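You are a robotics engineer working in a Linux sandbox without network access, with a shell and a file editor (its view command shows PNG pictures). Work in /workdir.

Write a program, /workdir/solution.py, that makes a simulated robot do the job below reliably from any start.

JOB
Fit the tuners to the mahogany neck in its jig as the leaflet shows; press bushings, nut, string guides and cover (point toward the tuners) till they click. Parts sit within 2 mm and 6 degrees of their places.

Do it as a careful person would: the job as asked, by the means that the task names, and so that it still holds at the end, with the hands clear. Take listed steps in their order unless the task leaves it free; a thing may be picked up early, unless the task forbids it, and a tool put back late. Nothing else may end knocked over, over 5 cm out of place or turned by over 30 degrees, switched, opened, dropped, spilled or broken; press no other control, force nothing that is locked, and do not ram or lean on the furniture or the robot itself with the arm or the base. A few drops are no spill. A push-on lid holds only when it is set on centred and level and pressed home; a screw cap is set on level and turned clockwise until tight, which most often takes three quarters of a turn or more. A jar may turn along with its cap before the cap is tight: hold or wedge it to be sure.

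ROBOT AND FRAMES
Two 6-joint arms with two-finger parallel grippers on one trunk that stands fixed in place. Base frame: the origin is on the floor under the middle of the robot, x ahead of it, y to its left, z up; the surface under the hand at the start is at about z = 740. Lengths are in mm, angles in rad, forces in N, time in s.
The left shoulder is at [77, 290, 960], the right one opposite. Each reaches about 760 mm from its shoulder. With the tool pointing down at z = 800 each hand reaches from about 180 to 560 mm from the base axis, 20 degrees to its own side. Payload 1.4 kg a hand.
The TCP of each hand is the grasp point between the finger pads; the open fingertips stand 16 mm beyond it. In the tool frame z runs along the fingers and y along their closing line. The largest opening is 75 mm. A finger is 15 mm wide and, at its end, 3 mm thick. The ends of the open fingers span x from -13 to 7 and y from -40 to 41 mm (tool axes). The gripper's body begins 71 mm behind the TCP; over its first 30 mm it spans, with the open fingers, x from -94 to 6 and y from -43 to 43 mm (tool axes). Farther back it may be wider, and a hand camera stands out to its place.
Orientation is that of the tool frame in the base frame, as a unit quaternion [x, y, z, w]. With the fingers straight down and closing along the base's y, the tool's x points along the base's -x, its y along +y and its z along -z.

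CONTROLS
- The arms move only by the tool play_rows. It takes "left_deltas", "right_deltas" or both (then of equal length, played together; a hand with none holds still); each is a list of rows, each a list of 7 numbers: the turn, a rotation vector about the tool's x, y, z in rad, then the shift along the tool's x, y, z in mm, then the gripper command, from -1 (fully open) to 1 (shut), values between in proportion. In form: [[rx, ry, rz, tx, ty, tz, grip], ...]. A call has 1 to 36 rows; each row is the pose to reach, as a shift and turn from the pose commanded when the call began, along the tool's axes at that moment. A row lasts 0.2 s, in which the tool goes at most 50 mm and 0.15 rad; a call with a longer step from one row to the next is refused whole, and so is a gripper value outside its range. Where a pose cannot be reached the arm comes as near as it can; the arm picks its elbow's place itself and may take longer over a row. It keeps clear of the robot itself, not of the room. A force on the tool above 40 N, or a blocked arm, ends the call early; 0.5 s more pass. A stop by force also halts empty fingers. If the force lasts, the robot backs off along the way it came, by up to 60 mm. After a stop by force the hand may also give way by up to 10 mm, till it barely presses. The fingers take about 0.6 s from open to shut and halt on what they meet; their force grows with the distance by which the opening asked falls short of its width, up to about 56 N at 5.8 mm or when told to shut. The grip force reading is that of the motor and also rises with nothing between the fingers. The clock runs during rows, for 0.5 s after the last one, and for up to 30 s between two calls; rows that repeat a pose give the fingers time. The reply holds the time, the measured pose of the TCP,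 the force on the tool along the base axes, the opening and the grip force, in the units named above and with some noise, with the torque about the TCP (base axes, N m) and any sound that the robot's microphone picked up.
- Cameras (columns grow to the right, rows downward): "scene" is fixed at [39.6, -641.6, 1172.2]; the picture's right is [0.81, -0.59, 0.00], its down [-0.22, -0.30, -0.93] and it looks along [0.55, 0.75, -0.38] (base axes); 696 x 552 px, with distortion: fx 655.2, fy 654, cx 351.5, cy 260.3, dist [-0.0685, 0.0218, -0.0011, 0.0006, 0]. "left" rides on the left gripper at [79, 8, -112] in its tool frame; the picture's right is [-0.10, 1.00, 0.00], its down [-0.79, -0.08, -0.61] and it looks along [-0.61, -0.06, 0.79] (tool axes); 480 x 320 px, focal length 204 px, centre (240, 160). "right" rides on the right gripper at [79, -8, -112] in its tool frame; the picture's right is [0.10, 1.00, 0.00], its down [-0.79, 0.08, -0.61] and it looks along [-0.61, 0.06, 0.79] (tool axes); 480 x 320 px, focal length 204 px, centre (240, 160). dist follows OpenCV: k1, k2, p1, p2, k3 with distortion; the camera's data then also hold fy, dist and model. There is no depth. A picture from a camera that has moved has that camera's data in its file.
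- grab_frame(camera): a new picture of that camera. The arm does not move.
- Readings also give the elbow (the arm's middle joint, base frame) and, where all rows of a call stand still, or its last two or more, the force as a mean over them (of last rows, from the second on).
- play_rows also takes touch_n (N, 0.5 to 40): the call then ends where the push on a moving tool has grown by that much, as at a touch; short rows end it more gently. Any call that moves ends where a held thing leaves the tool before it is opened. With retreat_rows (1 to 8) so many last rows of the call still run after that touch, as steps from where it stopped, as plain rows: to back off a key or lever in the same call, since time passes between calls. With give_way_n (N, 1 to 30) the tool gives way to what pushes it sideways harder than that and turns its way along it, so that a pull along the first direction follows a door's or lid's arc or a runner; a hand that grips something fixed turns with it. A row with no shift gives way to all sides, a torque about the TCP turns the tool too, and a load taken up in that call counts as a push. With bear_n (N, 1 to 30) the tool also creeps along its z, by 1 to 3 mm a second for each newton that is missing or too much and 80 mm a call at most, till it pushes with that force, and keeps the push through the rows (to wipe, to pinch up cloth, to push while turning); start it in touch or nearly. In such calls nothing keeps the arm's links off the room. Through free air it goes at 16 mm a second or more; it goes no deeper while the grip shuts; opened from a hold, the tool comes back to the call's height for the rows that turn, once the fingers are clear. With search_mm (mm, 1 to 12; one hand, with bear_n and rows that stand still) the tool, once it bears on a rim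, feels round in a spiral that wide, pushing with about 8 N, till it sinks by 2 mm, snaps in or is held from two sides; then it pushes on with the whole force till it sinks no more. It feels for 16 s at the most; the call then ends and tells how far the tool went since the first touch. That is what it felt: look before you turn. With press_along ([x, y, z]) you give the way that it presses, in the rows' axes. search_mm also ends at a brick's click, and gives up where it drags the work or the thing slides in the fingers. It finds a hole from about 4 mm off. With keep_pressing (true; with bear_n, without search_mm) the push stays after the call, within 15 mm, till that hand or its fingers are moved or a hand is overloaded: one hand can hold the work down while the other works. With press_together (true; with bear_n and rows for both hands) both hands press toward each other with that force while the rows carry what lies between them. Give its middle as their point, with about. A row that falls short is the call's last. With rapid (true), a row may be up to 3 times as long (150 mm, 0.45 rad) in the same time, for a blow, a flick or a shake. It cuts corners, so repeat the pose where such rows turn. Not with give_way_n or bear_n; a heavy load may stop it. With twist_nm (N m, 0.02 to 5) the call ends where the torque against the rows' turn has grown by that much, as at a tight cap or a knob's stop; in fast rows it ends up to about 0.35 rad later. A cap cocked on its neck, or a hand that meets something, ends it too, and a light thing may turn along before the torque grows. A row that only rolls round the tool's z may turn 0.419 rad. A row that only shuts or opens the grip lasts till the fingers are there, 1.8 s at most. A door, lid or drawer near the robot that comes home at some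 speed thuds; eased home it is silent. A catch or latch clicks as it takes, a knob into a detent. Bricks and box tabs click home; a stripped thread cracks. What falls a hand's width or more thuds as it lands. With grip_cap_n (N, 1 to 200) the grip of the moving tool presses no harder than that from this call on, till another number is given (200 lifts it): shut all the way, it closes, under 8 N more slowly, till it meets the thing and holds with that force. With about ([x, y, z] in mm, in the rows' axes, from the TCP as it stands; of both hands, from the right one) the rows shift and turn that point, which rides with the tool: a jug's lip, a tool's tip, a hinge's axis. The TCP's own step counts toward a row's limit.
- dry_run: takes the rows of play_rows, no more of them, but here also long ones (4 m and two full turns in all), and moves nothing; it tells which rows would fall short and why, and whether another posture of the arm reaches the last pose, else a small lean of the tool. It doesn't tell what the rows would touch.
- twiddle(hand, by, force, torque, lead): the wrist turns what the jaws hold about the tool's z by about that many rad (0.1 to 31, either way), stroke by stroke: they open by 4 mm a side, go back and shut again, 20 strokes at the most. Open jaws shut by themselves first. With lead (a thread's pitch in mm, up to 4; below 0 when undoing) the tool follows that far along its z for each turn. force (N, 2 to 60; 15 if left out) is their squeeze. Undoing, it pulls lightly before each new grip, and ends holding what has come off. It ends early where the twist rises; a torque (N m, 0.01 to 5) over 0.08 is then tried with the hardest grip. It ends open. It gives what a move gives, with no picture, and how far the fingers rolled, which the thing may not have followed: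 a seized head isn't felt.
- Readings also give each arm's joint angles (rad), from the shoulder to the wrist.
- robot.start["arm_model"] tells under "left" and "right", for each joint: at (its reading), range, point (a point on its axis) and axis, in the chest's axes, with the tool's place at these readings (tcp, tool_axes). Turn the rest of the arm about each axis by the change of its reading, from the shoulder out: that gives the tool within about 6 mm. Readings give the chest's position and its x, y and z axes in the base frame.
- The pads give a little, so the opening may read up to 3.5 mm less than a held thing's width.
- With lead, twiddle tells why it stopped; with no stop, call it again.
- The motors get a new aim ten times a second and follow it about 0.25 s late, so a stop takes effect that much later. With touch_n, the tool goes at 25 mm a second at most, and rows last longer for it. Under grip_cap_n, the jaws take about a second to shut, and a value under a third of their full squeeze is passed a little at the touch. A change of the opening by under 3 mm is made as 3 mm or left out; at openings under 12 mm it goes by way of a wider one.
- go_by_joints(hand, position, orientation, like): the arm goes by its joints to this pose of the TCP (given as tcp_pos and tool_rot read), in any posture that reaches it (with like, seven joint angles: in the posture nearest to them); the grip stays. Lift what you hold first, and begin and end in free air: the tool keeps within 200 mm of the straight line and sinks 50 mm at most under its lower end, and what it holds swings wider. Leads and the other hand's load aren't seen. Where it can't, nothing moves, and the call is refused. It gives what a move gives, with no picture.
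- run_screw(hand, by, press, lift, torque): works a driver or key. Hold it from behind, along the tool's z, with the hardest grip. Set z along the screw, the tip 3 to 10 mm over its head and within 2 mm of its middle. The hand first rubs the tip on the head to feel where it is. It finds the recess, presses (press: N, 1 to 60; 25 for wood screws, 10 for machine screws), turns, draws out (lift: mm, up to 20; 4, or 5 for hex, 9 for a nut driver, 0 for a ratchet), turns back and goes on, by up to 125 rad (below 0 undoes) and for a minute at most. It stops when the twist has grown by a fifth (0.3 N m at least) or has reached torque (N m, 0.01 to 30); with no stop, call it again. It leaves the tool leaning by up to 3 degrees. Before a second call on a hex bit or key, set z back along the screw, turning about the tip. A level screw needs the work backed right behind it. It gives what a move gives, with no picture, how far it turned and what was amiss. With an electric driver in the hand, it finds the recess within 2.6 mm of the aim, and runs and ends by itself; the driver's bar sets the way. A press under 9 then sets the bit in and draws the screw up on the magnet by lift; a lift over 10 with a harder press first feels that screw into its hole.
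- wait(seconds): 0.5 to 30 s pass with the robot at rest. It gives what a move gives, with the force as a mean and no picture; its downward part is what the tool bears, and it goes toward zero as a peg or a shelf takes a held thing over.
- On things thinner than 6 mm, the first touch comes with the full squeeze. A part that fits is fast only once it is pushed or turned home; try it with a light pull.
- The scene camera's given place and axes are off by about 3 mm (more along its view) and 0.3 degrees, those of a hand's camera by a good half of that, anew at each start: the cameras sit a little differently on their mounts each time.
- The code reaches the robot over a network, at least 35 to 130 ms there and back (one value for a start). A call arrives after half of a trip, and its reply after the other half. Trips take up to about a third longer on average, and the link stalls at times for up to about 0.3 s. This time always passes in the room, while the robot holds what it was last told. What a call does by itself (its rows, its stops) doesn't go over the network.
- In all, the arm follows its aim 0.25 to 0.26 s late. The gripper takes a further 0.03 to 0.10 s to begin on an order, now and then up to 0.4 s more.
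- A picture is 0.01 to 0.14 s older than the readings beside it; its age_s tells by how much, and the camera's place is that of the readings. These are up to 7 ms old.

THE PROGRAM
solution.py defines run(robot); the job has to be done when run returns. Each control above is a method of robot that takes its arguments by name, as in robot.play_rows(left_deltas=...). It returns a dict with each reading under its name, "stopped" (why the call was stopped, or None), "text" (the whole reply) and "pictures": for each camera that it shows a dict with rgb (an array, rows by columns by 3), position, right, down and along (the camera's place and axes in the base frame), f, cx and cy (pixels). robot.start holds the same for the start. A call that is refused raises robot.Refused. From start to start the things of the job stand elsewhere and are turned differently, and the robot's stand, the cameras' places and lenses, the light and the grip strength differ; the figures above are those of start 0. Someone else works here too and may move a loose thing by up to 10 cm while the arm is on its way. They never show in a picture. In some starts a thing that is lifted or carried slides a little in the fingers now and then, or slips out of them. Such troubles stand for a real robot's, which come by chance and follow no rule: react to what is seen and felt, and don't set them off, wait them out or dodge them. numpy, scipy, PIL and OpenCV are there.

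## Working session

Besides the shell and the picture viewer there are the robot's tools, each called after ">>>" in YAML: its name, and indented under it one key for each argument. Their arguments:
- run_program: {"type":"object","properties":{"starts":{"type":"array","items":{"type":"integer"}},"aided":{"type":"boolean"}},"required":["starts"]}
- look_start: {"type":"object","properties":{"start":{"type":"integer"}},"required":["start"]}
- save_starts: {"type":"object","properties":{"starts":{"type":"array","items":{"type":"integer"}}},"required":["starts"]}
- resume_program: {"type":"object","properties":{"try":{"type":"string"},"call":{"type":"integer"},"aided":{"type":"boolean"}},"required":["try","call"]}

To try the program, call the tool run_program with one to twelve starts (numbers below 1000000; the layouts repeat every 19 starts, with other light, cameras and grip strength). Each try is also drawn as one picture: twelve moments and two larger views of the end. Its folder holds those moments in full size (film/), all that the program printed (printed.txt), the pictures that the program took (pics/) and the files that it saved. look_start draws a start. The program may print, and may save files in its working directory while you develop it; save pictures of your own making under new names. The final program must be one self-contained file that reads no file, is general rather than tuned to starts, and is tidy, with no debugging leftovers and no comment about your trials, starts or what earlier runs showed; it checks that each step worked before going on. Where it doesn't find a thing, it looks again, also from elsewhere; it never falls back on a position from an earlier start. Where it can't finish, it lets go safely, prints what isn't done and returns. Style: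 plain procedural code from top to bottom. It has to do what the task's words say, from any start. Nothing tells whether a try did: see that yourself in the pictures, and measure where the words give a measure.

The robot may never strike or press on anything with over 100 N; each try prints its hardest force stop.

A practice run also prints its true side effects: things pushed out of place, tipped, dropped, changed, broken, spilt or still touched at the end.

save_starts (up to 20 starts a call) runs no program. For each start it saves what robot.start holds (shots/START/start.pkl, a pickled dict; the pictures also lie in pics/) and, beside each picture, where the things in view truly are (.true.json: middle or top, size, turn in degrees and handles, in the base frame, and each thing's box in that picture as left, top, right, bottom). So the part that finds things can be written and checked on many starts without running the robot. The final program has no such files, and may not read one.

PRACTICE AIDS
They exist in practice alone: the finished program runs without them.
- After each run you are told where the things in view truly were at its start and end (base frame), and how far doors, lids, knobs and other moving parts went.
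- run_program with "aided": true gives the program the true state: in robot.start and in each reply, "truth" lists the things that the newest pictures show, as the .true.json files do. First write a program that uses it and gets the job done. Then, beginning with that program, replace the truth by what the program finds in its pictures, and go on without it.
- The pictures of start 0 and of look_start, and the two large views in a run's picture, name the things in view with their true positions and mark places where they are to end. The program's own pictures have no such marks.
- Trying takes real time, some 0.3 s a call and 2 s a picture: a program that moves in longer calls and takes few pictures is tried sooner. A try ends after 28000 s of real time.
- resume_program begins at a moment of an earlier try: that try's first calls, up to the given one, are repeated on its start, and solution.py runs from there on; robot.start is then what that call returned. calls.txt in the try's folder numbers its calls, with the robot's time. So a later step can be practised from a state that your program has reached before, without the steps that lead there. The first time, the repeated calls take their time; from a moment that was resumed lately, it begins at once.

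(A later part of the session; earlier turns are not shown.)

```bash
cd /workdir && cat src/g_plan.py
```

```text
# ---------------------------------------------------------------- choosing grips

def gripper_points():
    """Points on the lower part of a finger (y from its inner face), on its upper part, and on the body."""
    def finger(levels, spacing):
        rows = []
        for z in levels:
            low, high, thick = (np.interp(-z, -FINGER_SECTIONS[:, 0], FINGER_SECTIONS[:, k]) for k in (1, 2, 3))
            across = np.linspace(low, high, int((high - low) / spacing) + 2)
            rows += [(x, y, z) for x in across for y in ((0, thick) if x in (low, high) or z == 16 else (thick,))]
        return np.array(rows)

    body = [(x, y, z) for x in (-94, 20) for y in (-43, -21, 0, 21, 43) for z in (-71, -101, -190)]
    body += [(79 + x, y, -112 + z) for x, z in ((15, 13), (-13, 15), (18, -18)) for y in (-24, -8, 8, 24)]
    return finger((16, 13, 10, 6, 2, -2, -6), 4), finger((-11, -18, -25, -33, -42, -51, -60), 14), np.array(body)


LOWER_FINGER, UPPER_FINGER, BODY_POINTS = gripper_points()
OPENING = 7.0  # by this much the fingers stand wider than a part as they come and go


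def grip_choices(kind, holds):
    """Tool poses in a part's frame. A hold is (its centre, the fingers' closing lines, its width, depths in the pads)."""
    tools, widths, costs = [], [], []
    for centre, lines, width, depths in holds:
        spots = np.array([(x, 0, 16 - depth) for x in (-2.5, 0.5, 3.3) for depth in depths] + [(x, 0, 16 - depths[0]) for x in (-4.2, 4.8)])
        inside = np.minimum(16 - spots[:, 2], np.minimum(6 - spots[:, 0], 0.8 * (spots[:, 0] + 5) + 0.6 * (16 - spots[:, 2])))
        for line in lines:
            for pitch in np.arange(-180, 180, 6) * DEG:
                rotation = turn(line) @ pointing_down(0, pitch)
                frames = pose(rotation, centre - spots @ rotation.T)
                x, y, z = np.moveaxis(apply(inverse(frames), S.shapes[kind].skin[:, :3]), -1, 0)
                fouled = (abs(y) > width / 2 + 0.3) & (abs(y) < width / 2 + 11 + 0.2 * (16 - z)) & (z < 17.5) & (x < 7.5) & (x > -6.5 - 0.8 * (16 - z))
                clear = ~fouled.any(1)
                tools += list(frames[clear])
                widths += [width] * clear.sum()
                costs += list(0.25 * np.maximum(4.2 - inside[clear], 0) ** 2 + 0.02 * abs(spots[clear, 0] - 0.5))
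    tools, widths = np.array(tools), np.array(widths)
    return Record(tools=tools, widths=widths, costs=np.array(costs), righting=righting_costs(kind, tools, widths + OPENING))


def righting_costs(kind, tools, openings):
    """For each grip, the cost of standing the part upright on the table with it."""
    up, slack = S.shapes[kind].rests[0]
    if up[2] < 1:
        return np.inf
    return np.min([table_cost(rested(kind, turn(tools[:, :3, 1] * share * slack * DEG), TABLE * Z) @ tools, openings) + 2.5 * share**2
                   for share in (-1, -0.5, 0, 0.5, 1)], 0)


def part_grips():
    around = np.outer(np.arange(0, 360, 15) * DEG, Z)
    along_x, along_y, along_z = around[6::12], around[::12], np.outer([-90 * DEG, 90 * DEG], X)
    post = [((0, 0, 27), around, 5.8, (7,))]
    holds = {"far tuner": post, "near tuner": post,
             "bushing": [((0, 0, 6.9), around, 14.1, (1.3, 2.2, 3, 3.8, 5)), ((0, 0, 2.6), around, 9.1, (1.4, 2.4))],
             "guide": [((0, 0, 14.1), around, 11.3, (2.2, 3, 3.8, 5, 7)), ((0, 0, 7.4), around, 7.0, (1.4, 2.2))],
             "nut": [*(((0, 0, z), along_x, 43.0, (1.2, 1.8, 2.6, 3.6, 5)) for z in (3, 4.8, 6.6)),
                     *(((0, 0, z), along_y, 4.9, (1.4, 2.2, 3)) for z in (1.6, 8)), ((0, 0, 4.8), along_z, 9.6, (1.0, 1.6))],
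             "cover": [((0, -0.7, 7.5), along_y, 36.1, (1, 2.2, 3, 3.8)), ((0, 7.3, 7.5), along_x, 20.8, (1, 2.2, 3, 3.8)),
                       ((0, -4.7, 7.5), along_x, 18.0, (1, 2.2, 3)), ((0, 0, 2.2), along_y, 21.3, (1.4, 2.2, 3))]}
    return {kind: grip_choices(kind, holds[kind]) for kind in holds}


def map_obstacles(ignored=None):
    """Heights of the bench and of all parts but one, widened a little and a lot."""
    map_ground()
    heights = S.ground.copy()
    for part in S.parts:
        if part is not ignored:
            points = apply(part.frame, S.shapes[part.kind].skin[:, :3])
            cells = np.clip((points[:, :2] - MAP_CORNER + 0.5).astype(int), 0, np.subtract(MAP_SIZE, 1))
            np.maximum.at(heights, tuple(cells.T), points[:, 2])
    x, y = np.arange(MAP_SIZE[0]) + MAP_CORNER[0], np.arange(MAP_SIZE[1]) + MAP_CORNER[1]
    leaflet = TABLE + np.outer(np.clip(2.4 * (x - 205), 0, 300), y > -105)
    heights = np.maximum(heights, leaflet).astype(np.float32)
    S.obstacles = [cv2.dilate(heights, cv2.getStructuringElement(cv2.MORPH_ELLIPSE, (size, size))) for size in (3, 7, 13)]


def clash_cost(tools, openings, obstacles=None):
    """How close the gripper comes to things in these poses; infinite where it would touch them."""
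    def gap(points, heights):
        world = apply(tools.astype(np.float32), points.astype(np.float32))
        return (world[..., 2] - ground_at(world, heights)).min(-1)

    def both(finger):
        points = finger + np.reshape(openings, (-1, 1, 1)) * Y / 2
        return np.concatenate([points, points * [1, -1, 1]], 1)

    tight, wide, wider = obstacles or S.obstacles
    tips, near = gap(both(LOWER_FINGER), tight), gap(both(LOWER_FINGER), wide)
    rest = np.minimum(gap(both(UPPER_FINGER), wider), gap(BODY_POINTS, wider) - 3)
    cost = 0.5 * np.maximum(1.8 - tips, 0) ** 2 + np.clip(0.5 - near, 0, 2) + 0.04 * np.maximum(8 - rest, 0) ** 2
    return np.where((tips > 0.3) & (rest > 1.5), cost, np.inf)


def tilt_cost(tools):
    """A penalty for tool poses that lean; infinite where they lean too far."""
    lean, roll = np.arccos(np.clip(-tools[:, 2, 2], -1, 1)), abs(tools[:, 2, 1])
    return np.where((lean < 61 * DEG) & (roll < 0.72), 2.2 * lean**2 + 3 * roll**2, np.inf)


def pose_cost(hand, tools, openings):
    """How poorly these tool poses suit the arm and the room round them."""
    costs, openings = tilt_cost(tools), np.broadcast_to(openings, len(tools))
    chosen = np.nonzero(costs < np.inf)[0]
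    down = tools[chosen]
    costs[chosen] += reach_cost(hand, down) + 0.3 * np.minimum(reach_cost(hand, shifted(down, 30 * Z)), 10) + body_cost(down, openings[chosen])
    chosen = np.nonzero(costs < np.inf)[0]
    costs[chosen] += clash_cost(tools[chosen], openings[chosen])
    return costs


def table_cost(tools, openings):
    """How poorly these tool poses would do over a bare table."""
    costs = tilt_cost(tools)
    chosen = np.nonzero(costs < np.inf)[0]
    costs[chosen] += clash_cost(tools[chosen], openings[chosen], [np.broadcast_to(TABLE, MAP_SIZE)] * 3)
    return costs


def handiest(tools, openings, costs, count):
    """Those of these tool poses that do best over a bare table, no two of them turned alike."""
    costs = costs + table_cost(tools, openings)
    ranked = np.argsort(costs)[:np.sum(costs < np.inf)]
    first = np.unique(np.round(tools[ranked, :3, :3].reshape(-1, 9) * 12) + 0.0, axis=0, return_index=True)[1]
    return ranked[np.sort(first)[:count]]


def upright_spin(frame):
    """The same pose of a round part, spun so that its y axis is level."""
    level = np.cross(Z, frame[:3, 2])
    level = unit(level) if length(level) > 1e-4 else Y
    return pose(np.c_[np.cross(level, frame[:3, 2]), level, frame[:3, 2]], frame[:3, 3])


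def spun(frame, angles):
    return frame @ pose(turn(np.outer(angles, Z)))


def equal_goals(kind, goal):
    """The poses that are as good as the goal, by the part's symmetry."""
    count = S.shapes[kind].spins or 24
    return spun(goal, np.arange(count) * 2 * np.pi / count)


def unspun(tools):
    """The same grips on a round part, spun so that the fingers close along its y axis."""
    return pose(turn(np.outer(np.arctan2(tools[:, 0, 1], tools[:, 1, 1]), Z))) @ tools


def finishing_costs(hand, kind, goal):
    """For each grip, the least cost of bringing the part to the goal with it."""
    grips = S.grips[kind]
    tools = grips.tools if S.shapes[kind].spins else unspun(grips.tools)
    _, first, back = np.unique(np.round(tools.reshape(-1, 16), 2) + 0.0, axis=0, return_index=True, return_inverse=True)
    return np.min([pose_cost(hand, frame @ tools[first], grips.widths[first] + OPENING) for frame in equal_goals(kind, goal)], 0)[back]


def pick_costs(hand, part):
    grips = S.grips[part.kind]
    tools = part.frame @ grips.tools
    costs = pose_cost(hand, tools, grips.widths + OPENING) + grips.costs
    for tried_hand, tried in part.failed:
        costs += (tried_hand == hand) * 4 * np.exp(-(length(tools[:, :3, :3] - tried[:3, :3]).sum(1) / 0.9) ** 2)
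    return costs


def free_spots(kind, hands, near, count=5):
    """Level, empty places on the bench that suit both of these hands."""
    def is_even(radius):
        disc = cv2.getStructuringElement(cv2.MORPH_ELLIPSE, (2 * int(radius) + 1,) * 2)
        return ground_at(grid, cv2.dilate(S.obstacles[0], disc) - cv2.erode(S.ground, disc)) < 0.5

    radius = S.shapes[kind].radius - 6 * kind.endswith("tuner")
    grid = np.array([(x, y, 0.0) for x in range(int(TABLE_FRONT + radius) + 25, 170, 4) for y in range(-300, 420, 12)])
    grid[:, 2] = ground_at(grid)
    usable = is_even(radius + 2) & (grid[:, 2] < 755) & (grid[:, 0] + S.origin[0] > 240)
    spots, cramped = grid[usable], sum(~is_even(radius + more)[usable] for more in (6, 10, 14))
    crowding = np.maximum(ground_at(spots, cv2.dilate(S.obstacles[0], np.ones((91, 91)))) - spots[:, 2] - 10, 0)
    costs = crowding / 20 + 0.6 * cramped + length(spots[:, :2] - near[:2]) / 250 + 0.7 * (spots[:, 2] > TABLE + 1)
    for hand in hands:
        outward = np.arctan2(*(spots + S.origin - [60, 300 * SIDE[hand], 0])[:, 1::-1].T)
        options = [pose(turn(np.outer(outward, Z)) @ pointing_down(0, pitch), spots + 25 * Z) for pitch in (0, 0.3, 0.6)]
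        costs = costs + np.min([reach_cost(hand, tools) + body_cost(tools) + 1.2 * k for k, tools in enumerate(options)], 0)
    chosen = []
    while len(chosen) < count and costs.min(initial=np.inf) < np.inf:
        chosen.append(spots[costs.argmin()])
        costs[length((spots - chosen[-1]) / [45, 130, 100]) < 1] = np.inf
    return chosen


def rested(kind, rotations, spot):
    """Poses of a part with these orientations that just touch level ground at a spot."""
    model = S.shapes[kind]
    positions = spot - rotations @ np.array(model.weight, float)
    positions[:, 2] = spot[2] - (rotations[:, 2] @ model.hull.T).min(1)
    return pose(rotations, positions)


def releases(kind, rest, slack, tools, openings, grip_costs):
    """Ways to let a part go within so many degrees of a resting attitude, as (tool poses, which grips, costs)."""
    which = np.arange(len(tools))
    if not S.shapes[kind].spins:
        tools, which = np.vstack([unspun(tools), pose(turn(np.pi * Z)) @ unspun(tools)]), np.tile(which, 2)
    shares = np.repeat(np.linspace(-1, 1, 9), len(tools))
    tools, which = np.tile(tools, (9, 1, 1)), np.tile(which, 9)
    rotations = turn(tools[:, :3, 1] @ rest.T * shares[:, None] * slack * DEG) @ rest
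    placed, costs = rested(kind, rotations, TABLE * Z) @ tools, grip_costs[which] + 2.5 * shares**2
    chosen = handiest(placed, openings[which], costs, 40)
    return placed[chosen], which[chosen], costs[chosen]


def onward_costs(kind, rest, places, finishing):
    """For a part at rest in each of these places, the least cost of taking it to its goal, or of standing it up first."""
    grips, costs = S.grips[kind], np.full(len(places), 22 + 3 * np.arccos(rest[2, 2]))
    tools, openings = rested(kind, rest[None], TABLE * Z) @ grips.tools, grips.widths + OPENING
    for hand in HANDS:
        extra = np.minimum(finishing[hand], 8 + grips.righting) + grips.costs
        for k in handiest(tools, openings, extra, 40):
            costs = np.minimum(costs, extra[k] + pose_cost(hand, places @ tools[k], openings[k]))
    return costs


def staging(hand, kind, tools, openings, grip_costs, goal, finishing):
    """The best way to set a part down for a fresh grip, as (which of these grips, the tool's pose, the cost)."""
    best = (None, None, np.inf)
    finisher = min(HANDS, key=lambda each: finishing[each].min())
    spots = np.reshape(free_spots(kind, {hand, finisher}, goal[:3, 3]), (-1, 1, 3))
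    places = pose(turn(np.outer(np.arange(24) * 15 * DEG, Z)), spots - TABLE * Z).reshape(-1, 4, 4)
    for up, slack in S.shapes[kind].rests if len(places) else []:
        rest = with_up(np.array(up, float))
        options = releases(kind, rest, slack, tools, openings, grip_costs)
        later = onward_costs(kind, rest, places, finishing) if len(options[0]) else None
        for placed, which, cost in zip(*options):
            costs = cost + later + pose_cost(hand, places @ placed, openings[which])
            if costs.min() < best[2]:
                best = (which, places[costs.argmin()] @ placed, costs.min())
    return best


def plan_move(part, goal, detour):
    """Chooses the hand and the grip that bring a part to its goal, or else, at the cost of a detour, a step nearer to it."""
    grips, plans = S.grips[part.kind], []
    costs = {hand: pick_costs(hand, part) for hand in HANDS}
    finishing = {hand: finishing_costs(hand, part.kind, goal) for hand in HANDS}
    for hand in HANDS:
        total = costs[hand] + finishing[hand]
        plans.append((total.min(), hand, total.argmin(), True))
    for hand in HANDS if min(plans)[0] > detour + 2 else []:
        chosen = np.nonzero(costs[hand] < min(costs[hand].min() + 8, min(plans)[0] - detour))[0]
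        if len(chosen):
            which, _, cost = staging(hand, part.kind, grips.tools[chosen], grips.widths[chosen] + OPENING, costs[hand][chosen], goal, finishing)
            if cost < np.inf:
                plans.append((cost + detour, hand, chosen[which], False))
    cost, hand, index, direct = min(plans)
    return Record(hand=hand, grip=grips.tools[index], width=grips.widths[index], direct=direct, cost=cost)


def pressing_poses(top):
    """Tool poses with the fingertips' flat ends or their lowest edge on a point, and where that point is in the tool."""
    yaws, pitches = np.array([(yaw, pitch) for yaw in range(0, 360, 10) for pitch in (0, *range(10, 41, 5))]).T * DEG
    rotations = np.array([pointing_down(yaw, pitch) for yaw, pitch in zip(yaws, pitches)])
    tips = np.outer(np.where(pitches > 0, 5.8, 0.5), X) + 16.3 * Z
    return pose(rotations, top - np.einsum("nij,nj->ni", rotations, tips)), tips


def plan_drag(part):
    """Chooses how to drag a part to where the fingers have more room, as (cost, hand, tool, its touching point, way)."""
    model, plans = S.shapes[part.kind], [(np.inf, None, None, None, None)]
    skin, hub = apply(part.frame, model.skin[:, :3]), apply(part.frame, np.array([model.weight], float))[0]
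    tools, tips = pressing_poses(skin[np.argmax(skin[:, 2] - 0.3 * length(skin[:, :2] - hub[:2]))])
    for way in (turn(np.outer(np.arange(0, 360, 30) * DEG, Z))[:, None, :, 0] * np.array([12, 22, 36])[:, None]).reshape(-1, 3):
        if resting_lift(model, shifted(part.frame, np.outer([0.3, 0.6, 1], way))).max() < 2 and hub[0] + way[0] > TABLE_FRONT + 20:
            there = new_part(part.kind, shifted(part.frame, way))
            later = min(40, *(pick_costs(hand, there).min() for hand in HANDS)) + length(way) / 20
            for hand in HANDS:
                costs = later + pose_cost(hand, tools, 0) + pose_cost(hand, shifted(tools, way), 0)
                plans.append((costs.min(), hand, tools[costs.argmin()], tips[costs.argmin()], way))
    return min(plans, key=lambda plan: plan[0])
```

```bash
cd /workdir && sed -n 1446,1508p runs/051_start3/log.txt | grep -v 'nudge\|settle' | cut -c1-260; tail -5 runs/051_start3/log.txt | cut -c1-200; sed -n 1868,1875p runs/051_start3/calls.txt | cut -c1-250; echo; sed -n 1183,1240p runs/051_start3/log.txt | grep -v 'nudge\|settle' | cut -c1-260
```

```text
1801 checkpoint name=bushing 6
1812 inspect views=m172/28,m149/37 part=<nut [-138.7  339.1  753. ] t92 c0.97 e0.71> found=<nut [-138.8  339.4  751.8] t90 c0.84 e0.58>
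1812 slots lead=0.25
1814 plan move=hand=left width=9.60 direct=False cost=20.49
1819 before view=m238/60 part=<nut [-138.6  339.2  751.8] t90 c0.85 e0.66> change=[ 0.  -0.3 -0.1  0.2 -0.1  0. ]
1823 shut miss=[-0.2  0.4 -0.1 -1.5 -1.   0.3] width=8.40
1830 held view=m154/43 part=<nut [-128.9  319.4  765.9] t90 c0.54 e0.64> change=[-0.1  0.2  0.  -0.5 -0.3 -0.2] slid=False other=(np.float64(0.64), np.float64(0.71))
1832 aside off=[-0.3  0.3 -0.   0.2  0.1  0.4] part=<nut [-127.5  319.7  754.8] t90 c0.00 e0.00>
1844 inspect views=m234/62,m107/38 part=<nut [-127.3  319.7  755.2] t90 c0.00 e1.00> found=<nut [-132.2  328.   752.5] t93 c0.92 e0.55>
1844 slots lead=-0.27
1846   >> dry_run left hand would fall short: row 4, 5, 6 (row 4: the arm would meet the robot's body; short by 9.0 mm and 0.367 rad; another posture of the arm reaches the last pose)
1848 plan move=hand=left width=43.00 direct=False cost=14.81
1853 before view=m141/45 part=<nut [-127.5  319.3  752. ] t87 c1.00 e0.79> change=[-0.1  0.  -0.1 -0.1 -0.4  0. ]
1868 shut miss=[-0.1 -0.5 -0.   0.3 -1.1  2. ] width=41.60
1870   >> dry_run left hand would fall short: row 3, 4, 5, 6 (row 3: the arm would meet the robot's body; short by 7.0 mm and 0.419 rad; another posture of the arm reaches the last pose)
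1870 setback trouble=the nut can't be brought to its place in this grip
1872   >> dry_run left hand would fall short: row 3, 4, 5, 6 (row 3: the arm would meet the robot's body; short by 2.0 mm and 0.052 rad; another posture of the arm reaches the last pose)
1872 setback trouble=the nut can't be brought to its place in this grip
1873   >> dry_run left hand would fall short: row 3, 4, 5, 6 (row 3: the arm would meet the robot's body; short by 2.0 mm and 0.052 rad; another posture of the arm reaches the last pose)
1883 setback trouble=the nut can't be brought to its place in this grip
1884   >> dry_run left hand would fall short: row 3, 4, 5, 6 (row 3: the arm would meet the robot's body; short by 2.0 mm and 0.052 rad; another posture of the arm reaches the last pose)
1884 setback trouble=the nut can't be brought to its place in this grip
1885   >> dry_run left hand would fall short: row 3, 4, 5, 6 (row 3: the arm would meet the robot's body; short by 2.0 mm and 0.052 rad; another posture of the arm reaches the last pose)
1886   >> play_rows stopped in row 16 (left hand): the force on the tool changed by as much as was asked; the commanded pose now lies on the row's line, as far along as the tool got
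1868 2219.1 s play_rows
1869 2220.5 s play_rows
1870 2222.4 s dry_run
1871 2223.6 s play_rows
1872 2225.5 s dry_run
1873 2227.4 s dry_run
1874 2229.1 s dry_run
1875 2230.9 s dry_run

1491 checkpoint name=bushing 5
1502 inspect views=m155/0,m161/60 part=<bushing [-173.7  286.9  744.1] t63 c0.71 e0.37> found=<bushing [-178.7  287.3  749.5] t180 c0.90 e0.37>
1504 plan move=hand=left width=9.10 direct=False cost=12.73
1509 before view=m99/0 part=<bushing [-178.1  287.3  749.5] t180 c0.84 e0.33> change=[-0.   0.   0.   0.6  0.   0. ]
1517 shut miss=[ 0.2  0.1 -0.3  0.7  0.2 -1. ] width=13.10
1517 lost width=13.10 at=[-179.4  292.3  760.2]
1517 setback trouble=the bushing isn't in the fingers as it should be
1538 recount views=m322/73,m298/172,m336/265,m330/137 found=
1549 measure views=m132/13,m256/66 part=<bushing [-19.9  39.5 778.9] t8 c-0.62 e0.17> off=[-8.1 -0.8  0.6  1.7 -1.8  0.4]
1556   >> dry_run left hand would fall short: row 2, 3, 4, 5 (row 2: the arm would meet the robot's body; short by 15.0 mm and 0.541 rad; another posture of the arm reaches the last pose)
1561 inspect views=m157/0,m309/88 part=<bushing [-178.7  287.3  749.5] t180 c0.90 e0.37> found=<bushing [-177.2  287.1  749.2] t180 c0.88 e0.40>
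1563 plan move=hand=left width=9.10 direct=False cost=12.73
1568 before view=m90/0 part=<bushing [-177.9  288.8  749.2] t180 c0.71 e0.32> change=[ 0.   0.1  0.  -0.7  1.7  0. ]
1578 shut miss=[-0.2  0.1 -0.2 -0.   0.5 -0.2] width=12.90
1578 lost width=12.90 at=[-178.6  284.1  760.6]
1578 setback trouble=the bushing isn't in the fingers as it should be
1599 recount views=m313/72,m293/161,m324/253,m347/152 found=
1610 measure views=m135/15,m255/65 part=<bushing [-24.5  41.6 778.8] t8 c-0.67 e0.19> off=[ 4.2  6.9 -0.1 -2.8  0.4  0.3]
1617   >> dry_run left hand would fall short: row 2, 3, 4, 5 (row 2: the arm would meet the robot's body; short by 15.0 mm and 0.524 rad; another posture of the arm reaches the last pose)
1622 inspect views=m157/0,m316/94 part=<bushing [-177.2  287.1  749.2] t180 c0.88 e0.40> found=<bushing [-177.8  290.8  749.2] t180 c0.87 e0.37>
1624   >> dry_run left hand would fall short: row 3, 4, 5, 6 (row 3: the arm would meet the robot's body; short by 6.0 mm and 0.14 rad; another posture of the arm reaches the last pose)
1626 plan move=hand=left width=14.10 direct=False cost=13.34
```

```bash
cd /workdir && cat t10.py; python t10.py 051_start3 bushing 1491 1660 2>&1 | cut -c1-250 | head -30; python t10.py 051_start3 nut 1801 1890 2>&1 | cut -c1-250 | head -20; cat show.py
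```

```text
import sys;from lib import *
run=sys.argv[1];name=sys.argv[2];lo=int(sys.argv[3]) if len(sys.argv)>3 else 0;hi=int(sys.argv[4]) if len(sys.argv)>4 else 1e9
last=None
for e in entries(run,lambda e:lo<=e['call']<=hi):
    r=[(t['centre'],t.get('yaw'),t.get('tilt')) for t in e.get('truth') or [] if name in t['name']]
    if r and r!=last: print(e['call'],e['what'],r);last=r
1491 checkpoint [([420.0, -57.0, 783.0], 129.0, 0), ([264.0, 269.0, 744.0], 118.0, 180), ([462.0, -17.0, 783.0], -177.0, 0), ([462.0, 23.0, 783.0], -14.0, 0), ([462.0, -57.0, 783.0], 145.0, 0), ([420.0, -17.0, 783.0], -120.0, 0)]
1517 shut [([420.0, -57.0, 783.0], 129.0, 0), ([265.0, 270.0, 745.0], 109.0, 179), ([462.0, -17.0, 783.0], -177.0, 0), ([462.0, 23.0, 783.0], -14.0, 0), ([462.0, -57.0, 783.0], 145.0, 0), ([420.0, -17.0, 783.0], -120.0, 0)]
1538 recount [([420.0, -57.0, 783.0], 129.0, 0), ([265.0, 270.0, 744.0], 109.0, 180), ([462.0, -17.0, 783.0], -177.0, 0), ([462.0, 23.0, 783.0], -14.0, 0), ([462.0, -57.0, 783.0], 145.0, 0), ([420.0, -17.0, 783.0], -120.0, 0)]
1578 shut [([420.0, -57.0, 783.0], 129.0, 0), ([265.0, 274.0, 745.0], 129.0, 179), ([462.0, -17.0, 783.0], -177.0, 0), ([462.0, 23.0, 783.0], -14.0, 0), ([462.0, -57.0, 783.0], 145.0, 0), ([420.0, -17.0, 783.0], -120.0, 0)]
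1599 recount [([420.0, -57.0, 783.0], 129.0, 0), ([265.0, 274.0, 744.0], 129.0, 180), ([462.0, -17.0, 783.0], -177.0, 0), ([462.0, 23.0, 783.0], -14.0, 0), ([462.0, -57.0, 783.0], 145.0, 0), ([420.0, -17.0, 783.0], -120.0, 0)]
1647 shut [([420.0, -57.0, 783.0], 129.0, 0), ([263.0, 273.0, 745.0], 129.0, 180), ([462.0, -17.0, 783.0], -177.0, 0), ([462.0, 23.0, 783.0], -14.0, 0), ([462.0, -57.0, 783.0], 145.0, 0), ([420.0, -17.0, 783.0], -120.0, 0)]
1654 held [([420.0, -57.0, 783.0], 129.0, 0), ([264.0, 148.0, 758.0], 134.0, 105), ([462.0, -17.0, 783.0], -177.0, 0), ([462.0, 23.0, 783.0], -14.0, 0), ([462.0, -57.0, 783.0], 145.0, 0), ([420.0, -17.0, 783.0], -120.0, 0)]
1657 aside [([420.0, -57.0, 783.0], 129.0, 0), ([265.0, 149.0, 749.0], 133.0, 105), ([462.0, -17.0, 783.0], -177.0, 0), ([462.0, 23.0, 783.0], -14.0, 0), ([462.0, -57.0, 783.0], 145.0, 0), ([420.0, -17.0, 783.0], -120.0, 0)]
1801 checkpoint [([305.0, 326.0, 751.0], -157.0, 90)]
1823 shut [([304.0, 325.0, 752.0], 91.0, 90)]
1830 held [([311.0, 305.0, 765.0], -154.0, 91)]
1832 aside [([312.0, 306.0, 755.0], -153.0, 90)]
1844 inspect [([313.0, 306.0, 751.0], -46.0, 90)]
1868 shut [([314.0, 303.0, 752.0], 102.0, 91)]
1870 setback [([318.0, 306.0, 777.0], -168.0, 90)]
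1872 setback [([317.0, 306.0, 821.0], -171.0, 90)]
1873 setback [([317.0, 306.0, 821.0], -169.0, 90)]
1874 setback [([317.0, 306.0, 821.0], -168.0, 90)]
1875 setback [([317.0, 306.0, 821.0], -167.0, 90)]
1876 setback [([317.0, 306.0, 821.0], -166.0, 90)]
1877 setback [([317.0, 306.0, 821.0], -165.0, 90)]
1878 setback [([317.0, 306.0, 821.0], -164.0, 90)]
1879 setback [([318.0, 306.0, 821.0], -164.0, 90)]
1880 setback [([318.0, 306.0, 821.0], -163.0, 90)]
1881 setback [([318.0, 306.0, 821.0], -162.0, 90)]
1882 setback [([318.0, 306.0, 821.0], -161.0, 90)]
1884 setback [([318.0, 306.0, 821.0], -160.0, 90)]
from lib import *
import os
sel=sys.argv[2].split(',');lo,hi=(int(a) for a in sys.argv[3:5]) if len(sys.argv)>4 else (0,1e9);ims=[]
full=os.environ.get('FULL');sz=int(os.environ.get('SZ',220))
for e in entries(sys.argv[1],lambda e:(e['what'] in sel or str(e['call']) in sel or sel==['all']) and lo<=e['call']<=hi):
    for v in e.get('views',[e['view']] if 'view' in e else []):
        P=e.get('found') or ([e['part']] if e.get('part') is not None else [])
        if full or not P: im=bgr(v.rgb,.8)
        else: im=overlay(v,[] if os.environ.get('RAW') else P,mid(P[0]),S.shapes[P[0].kind].radius*(.75 if 'tuner' in P[0].kind else 1)+int(os.environ.get('PAD',8)),sz)
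        ims.append(text(im,'%d %s'%(e['call'],e['what'])))
mont(ims,3 if max(i.shape[1] for i in ims)>400 else min(len(ims),1400//sz),'v/a.png')
```

```bash
cd /workdir && sed -n 1,200p src/d_parts.py
```

```text
# ---------------------------------------------------------------- the parts' shapes

IVORY, BRASS, DARK, STEEL, MIRROR, SHADED = range(6)
CRADLE = ((0, 230, 15, 302, -16, "jig"), (0, -20, 37, 14, 0, "any"), (0, 517, 37, 14, 0, "any"))
PEGS = [(0, y, 3.0, 753.0) for y in np.linspace(-238, 4, 6)] + [(0, y, 4.5, 756.0) for y in (56, 104)]


def sphere_directions(count):
    height = 1 - (2 * np.arange(count) + 1) / count
    angle = np.arange(count) * np.pi * (3 - 5**0.5)
    return np.c_[np.sqrt(1 - height**2) * np.cos(angle), np.sqrt(1 - height**2) * np.sin(angle), height]


SIGHTS = sphere_directions(300)


def solid(material, outline, levels, frame=np.eye(4)):
    """A convex solid: the outline, scaled and raised as each (scale, height) of the levels says."""
    rings = np.array([apply(frame, np.c_[np.array(outline) * scale, np.full(len(outline), height)]) for scale, height in levels])
    following = np.roll(rings, -1, 1)
    faces = list(np.stack([rings[:-1], following[:-1], following[1:], rings[1:]], 2).reshape(-1, 4, 3))
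    faces += [rings[0, ::-1], rings[-1]]
    normals = np.array([unit(np.cross(face, np.roll(face, -1, 0)).sum(0)) for face in faces])
    offsets = np.array([face[0] @ normal for face, normal in zip(faces, normals)])
    return Record(material=material, faces=faces, normals=normals, offsets=offsets, corners=rings.reshape(-1, 3))


def turned_solid(material, levels, frame=np.eye(4)):
    return solid(material, circle(0, 0, 0.987, 0, 16)[:, :2], levels, frame)


def rounded(wide, long, radius):
    angles = np.repeat(np.arange(4), 3) * 90 * DEG + np.tile([0, 45, 90], 4) * DEG
    signs = np.repeat([[1, 1], [-1, 1], [-1, -1], [1, -1]], 3, 0)
    return signs * [wide - radius, long - radius] + radius * np.c_[np.cos(angles), np.sin(angles)]


def block(material, x, y, wide, long, bottom, top):
    return solid(material, np.array(rectangle(x, y, wide, long, 0))[:, :2], [(1, bottom), (1, top)])


def hidden(solids, points, sights):
    """For each line of sight and each point, whether one of the solids is in the way."""
    result = np.zeros((len(sights), len(points)), bool)
    for body in solids:
        slope = (sights @ body.normals.T + 1e-7).astype(np.float32)[:, None]
        crossing = (body.offsets - 0.03 - points @ body.normals.T).astype(np.float32) / slope
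        result |= np.where(slope < 0, crossing, 0).max(-1) < np.where(slope > 0, crossing, np.inf).min(-1)
    return result


def shape(solids, centre, spacing, **facts):
    """Samples of a part's surface and edges, and the directions from which each can be seen.

    Among the facts, spins counts the turns about z that look alike (0 for a round part), and rests lists
    the attitudes to set it down in: the direction that then points up, and how many degrees it may be off.
    """
    skin, edges = [], []
    for body in solids:
        triangles = np.array([(face[0], face[k], face[k + 1], normal) for face, normal in zip(body.faces, body.normals)
                              for k in range(1, len(face) - 1)])
        first, second = triangles[:, 1] - triangles[:, 0], triangles[:, 2] - triangles[:, 0]
        areas = np.cumsum(length(np.cross(first, second)) / 2)
        count = np.arange(int(areas[-1] / spacing**2) + 1) + 0.5
        which = np.searchsorted(areas, count * areas[-1] / len(count))
        shares = np.outer(count, [0.7549, 0.5698]) % 1
        shares = np.where(shares.sum(1, keepdims=True) > 1, 1 - shares, shares)
        points = triangles[which, 0] + shares[:, :1] * first[which] + shares[:, 1:] * second[which]
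        skin.append(np.c_[points, triangles[which, 3], np.full(len(count), body.material)])
        sides = {}
        for face, normal in zip(body.faces, body.normals):
            for start, end in zip(face, np.roll(face, -1, 0)):
                sides.setdefault(tuple(sorted((tuple(start), tuple(end)))), []).append(normal)
        for (start, end), normals in sides.items():
            step = np.subtract(end, start)
            count = max(round(length(step) / (1.5 * spacing)), 1)
            if length(step) > 0.3:
                edges += [np.r_[start + step * (k + 0.5) / count, unit(step), normals[0], normals[1], length(step) / count]
                          for k in range(count)]
    skin, edges = np.vstack(skin), np.array(edges)
    skin_seen = ~hidden(solids, skin[:, :3] + 0.05 * skin[:, 3:6], SIGHTS)
    edge_seen = ~hidden(solids, edges[:, :3] + 0.05 * (edges[:, 6:9] + edges[:, 9:12]), SIGHTS)
    outer, outer_edges = skin_seen.any(0), edge_seen.any(0)
    corners = np.vstack([body.corners for body in solids])
    hull = np.vstack([corners[np.unique((corners @ SIGHTS.T).argmax(0))], skin[outer, :3][::outer.sum() // 70 + 1]])
    return Record(solids=solids, centre=np.array(centre, float), patch=spacing**2, skin=skin[outer], edges=edges[outer_edges],
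                  skin_seen=skin_seen[:, outer], edge_seen=edge_seen[:, outer_edges], hull=hull,
                  radius=length(corners - centre).max(), **facts)


def with_up(up):
    """The shortest turn that makes this direction of a part point up."""
    axis = np.cross(unit(up), Z)
    return turn((unit(axis) if length(axis) > 1e-6 else X) * np.arccos(np.clip(unit(up)[2], -1, 1)))


def attitudes(resting, leaning, yaws):
    """Orientations in which a part may lie, and for each whether it would rest so on level ground."""
    ups = np.array([with_up(np.array(up, float)) for up in [*resting, *leaning]])
    spins = turn(np.outer(np.radians(yaws), Z))
    return Record(rotations=(spins[None] @ ups[:, None]).reshape(-1, 3, 3), resting=unit(np.array(resting, float)),
                  level=np.repeat(np.arange(len(ups)) < len(resting), len(spins)))


def tipped(degrees, toward=(0,)):
    return [(np.sin(a) * np.cos(b), np.sin(a) * np.sin(b), np.cos(a)) for a in np.radians(degrees) for b in np.radians(toward)]


def tuner_shape(offset):
    """Origin under the post, x toward the button, whose shaft lies this far to the side."""
    shaft = pose(turn(Y * np.pi / 2), (0, offset, 5.4))
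    solids = [solid(STEEL, rounded(9.8, 11.8, 3.5), [(1, 0), (1, 10.1)]), turned_solid(STEEL, [(4.1, 10.1), (4.1, 13.4)]),
              turned_solid(STEEL, [(2.9, 13.4), (2.9, 36.4)]), turned_solid(STEEL, [(1.55, 9.8), (1.55, 26.5)], shaft),
              solid(IVORY, rounded(6.95, 8.95, 4.6), [(1, 3.7), (1, 7.3)], pose(position=(33.25, offset, 0)))]
    side = np.sign(offset)
    leaning = tipped((18, 36), range(0, 360, 45)) + tipped((56, 80, 105), range(0, 360, 60))
    return shape(solids, (33.5, offset, 5), 2.0, weight=(2, 0, 8), spins=1, colour=IVORY, scatter=5, rests=[(Z, 28), (side * Y, 12)],
                 attitudes=attitudes([Z, X, side * Y], leaning, range(0, 360, 8)))


def part_shapes():
    bushing = [turned_solid(BRASS, [(4.55, 0), (4.55, 5.9)]), turned_solid(BRASS, [(7.04, 5.9), (7.04, 7.8), (6.5, 9)]),
               turned_solid(DARK, [(3.1, -0.08), (3.1, 9.08)])]
    guide = [turned_solid(STEEL, [(1.3, 0), (1.85, 0.8), (1.85, 6.4)]), turned_solid(STEEL, [(3.5, 6.4), (3.5, 12.5)]),
             turned_solid(STEEL, [(5.65, 12.5), (5.65, 15.8)])]
    nut = [block(IVORY, 0, 0, 21.5, 2.45, 0, 9.6)]
    cover = [block(DARK, 0, 0, 3.7, 10.65, 0, 6.1),
             solid(IVORY, [(0, -18.8), (7.1, -11.6), (10.6, 17.3), (-10.6, 17.3), (-7.1, -11.6)], [(1, 6.1), (1, 8.95)])]
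    rolled_nut = [(x, *np.array(up)[[0, 2]]) for x in (-0.25, 0, 0.25) for up in tipped(range(-60, 91, 30))]
    return {
        "far tuner": tuner_shape(-6.0), "near tuner": tuner_shape(6.0),
        "bushing": shape(bushing, (0, 0, 6), 1.2, weight=(0, 0, 6), spins=0, colour=BRASS, scatter=4,
                         rests=[(Z, 20), (*tipped((63,)), 42), (-Z, 20)],
                         attitudes=attitudes(tipped((0, 63, 180)), tipped((15, 30, 45, 80, 95, 115, 135, 158)), range(0, 360, 15))),
        "guide": shape(guide, (0, 0, 10), 1.1, weight=(0, 0, 11.5), spins=0, colour=STEEL, scatter=6,
                       rests=[(*tipped((73,)), 40), (-Z, 15)],
                       attitudes=attitudes(tipped((73, 180)), tipped((0, 20, 40, 57, 90, 108, 128, 155)), range(0, 360, 12))),
        "nut": shape(nut, (0, 0, 5), 1.8, weight=(0, 0, 5), spins=2, colour=IVORY, scatter=10,
                     rests=[(Z, 16), (Y, 36), (-Y, 36), (-Z, 16)],
                     attitudes=attitudes([Y, Z], rolled_nut, range(0, 180, 5))),
        "cover": shape(cover, (0, 0, 7.5), 1.7, weight=(0, 0, 6), spins=1, colour=IVORY, scatter=6,
                       rests=[(Z, 14), *((up, 60) for up in tipped((38, -38))), (-Z, 30)],
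                       attitudes=attitudes([Z, -Z], tipped((14, 28, 42, 60), range(0, 360, 45)), range(0, 360, 10))),
    }


# ---------------------------------------------------------------- finding parts in pictures

MAP_CORNER, MAP_SIZE = np.array([-330, -450]), (660, 1130)
# Tones of the surfaces behind the parts, and how far they vary.
BACKDROP = {"mat": (0, 0, 0, 0.035, 0.035, 0.14), "wood": (0.53, -0.08, -0.2, 0.05, 0.06, 0.16),
            "jig": (0.43, -0.18, 0.45, 0.04, 0.07, 0.16), "nest": (-0.2, 0.62, -0.1, 0.1, 0.1, 0.2),
            "mahogany": (0.7, -0.06, -0.2, 0.08, 0.07, 0.2), "dim": (0.55, -0.15, -0.7, 0.16, 0.2, 0.4),
            "any": (0.3, 0, 0, 2, 2, 2)}


def ground_blocks():
    """What parts may rest on, as (outline of the top, backdrop of top and sides), from low to high."""
    blocks = [(np.array(rectangle(x, 100, 250, 900, TABLE)), TABLE, "any", "any") for x in (TABLE_FRONT - 248, 465)]
    for name, top, side in (("strip", "wood", "dim"), ("board", "wood", "dim"), ("jig", "jig", "dim"),
                            ("nest", "nest", "nest"), ("cork", "dim", "dim")):
        body, *slab = SLABS[name]
        frame = S.body[body]
        blocks.append((apply(frame, np.array(rectangle(*slab))), 754 if slab[-1] > 754 else TABLE, top, side))
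        if name == "strip":
            blocks += [(apply(frame, circle(*peg, 8)), 749, "jig", "dim") for peg in PEGS]
    head = [(k * x, y, HEAD_TOP) for k in (1, -1) for x, y in HEAD_SIDE] + [(k * 22, NUT_EDGE, HEAD_TOP) for k in (1, -1)]
    shank = [(k * neck_half_width(y), y, FINGERBOARD_TOP) for k in (1, -1) for y in (NUT_EDGE, NECK_END)]
    if S.cradle is not None:
        blocks += [(apply(S.cradle, np.array(rectangle(*slab))), TABLE, top, "dim") for *slab, top in CRADLE]
    if S.neck_known:
        neck = S.body["neck"]
        tops = ((head, "mahogany"), (rectangle(0, 101.5, 21.5, 4.4, 22), "dim"), (shank, "any"), (rectangle(0, 121, 21.5, 15, FINGERBOARD_TOP), "dim"))
        blocks += [(apply(neck, np.array(outline)), neck[2, 3] + 13 * (name == "dim"), name, "dim" if name == "dim" else "any") for outline, name in tops]
    return blocks


def map_ground():
    S.ground = np.full(MAP_SIZE, TABLE, np.float32)
    for outline, _, _, _ in ground_blocks():
        fill(S.ground, (outline[:, :2] - MAP_CORNER)[:, ::-1], float(outline[:, 2].mean()))
    S.footing = cv2.erode(S.ground, np.ones((3, 3)))


def ground_at(points, ground=None):
    cells = np.clip((points[..., :2] - MAP_CORNER + 0.5).astype(int), 0, np.subtract(MAP_SIZE, 1))
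    return (S.ground if ground is None else ground)[cells[..., 0], cells[..., 1]]


def evidence(view):
    """For each material, a map of how well each pixel speaks for it rather than for the bare bench."""
    if getattr(view, "maps", None) is not None:
        return view.maps
    labels = np.zeros(PICTURE, np.uint8)
    for outline, foot, top, side in ground_blocks():
        for points, name in ((np.vstack([outline, outline * [1, 1, 0] + foot * Z]), side), (outline, top)):
            fill(labels, silhouette(view.camera, points), list(BACKDROP).index(name))
    table = np.array(list(BACKDROP.values()), np.float32)[labels]
```

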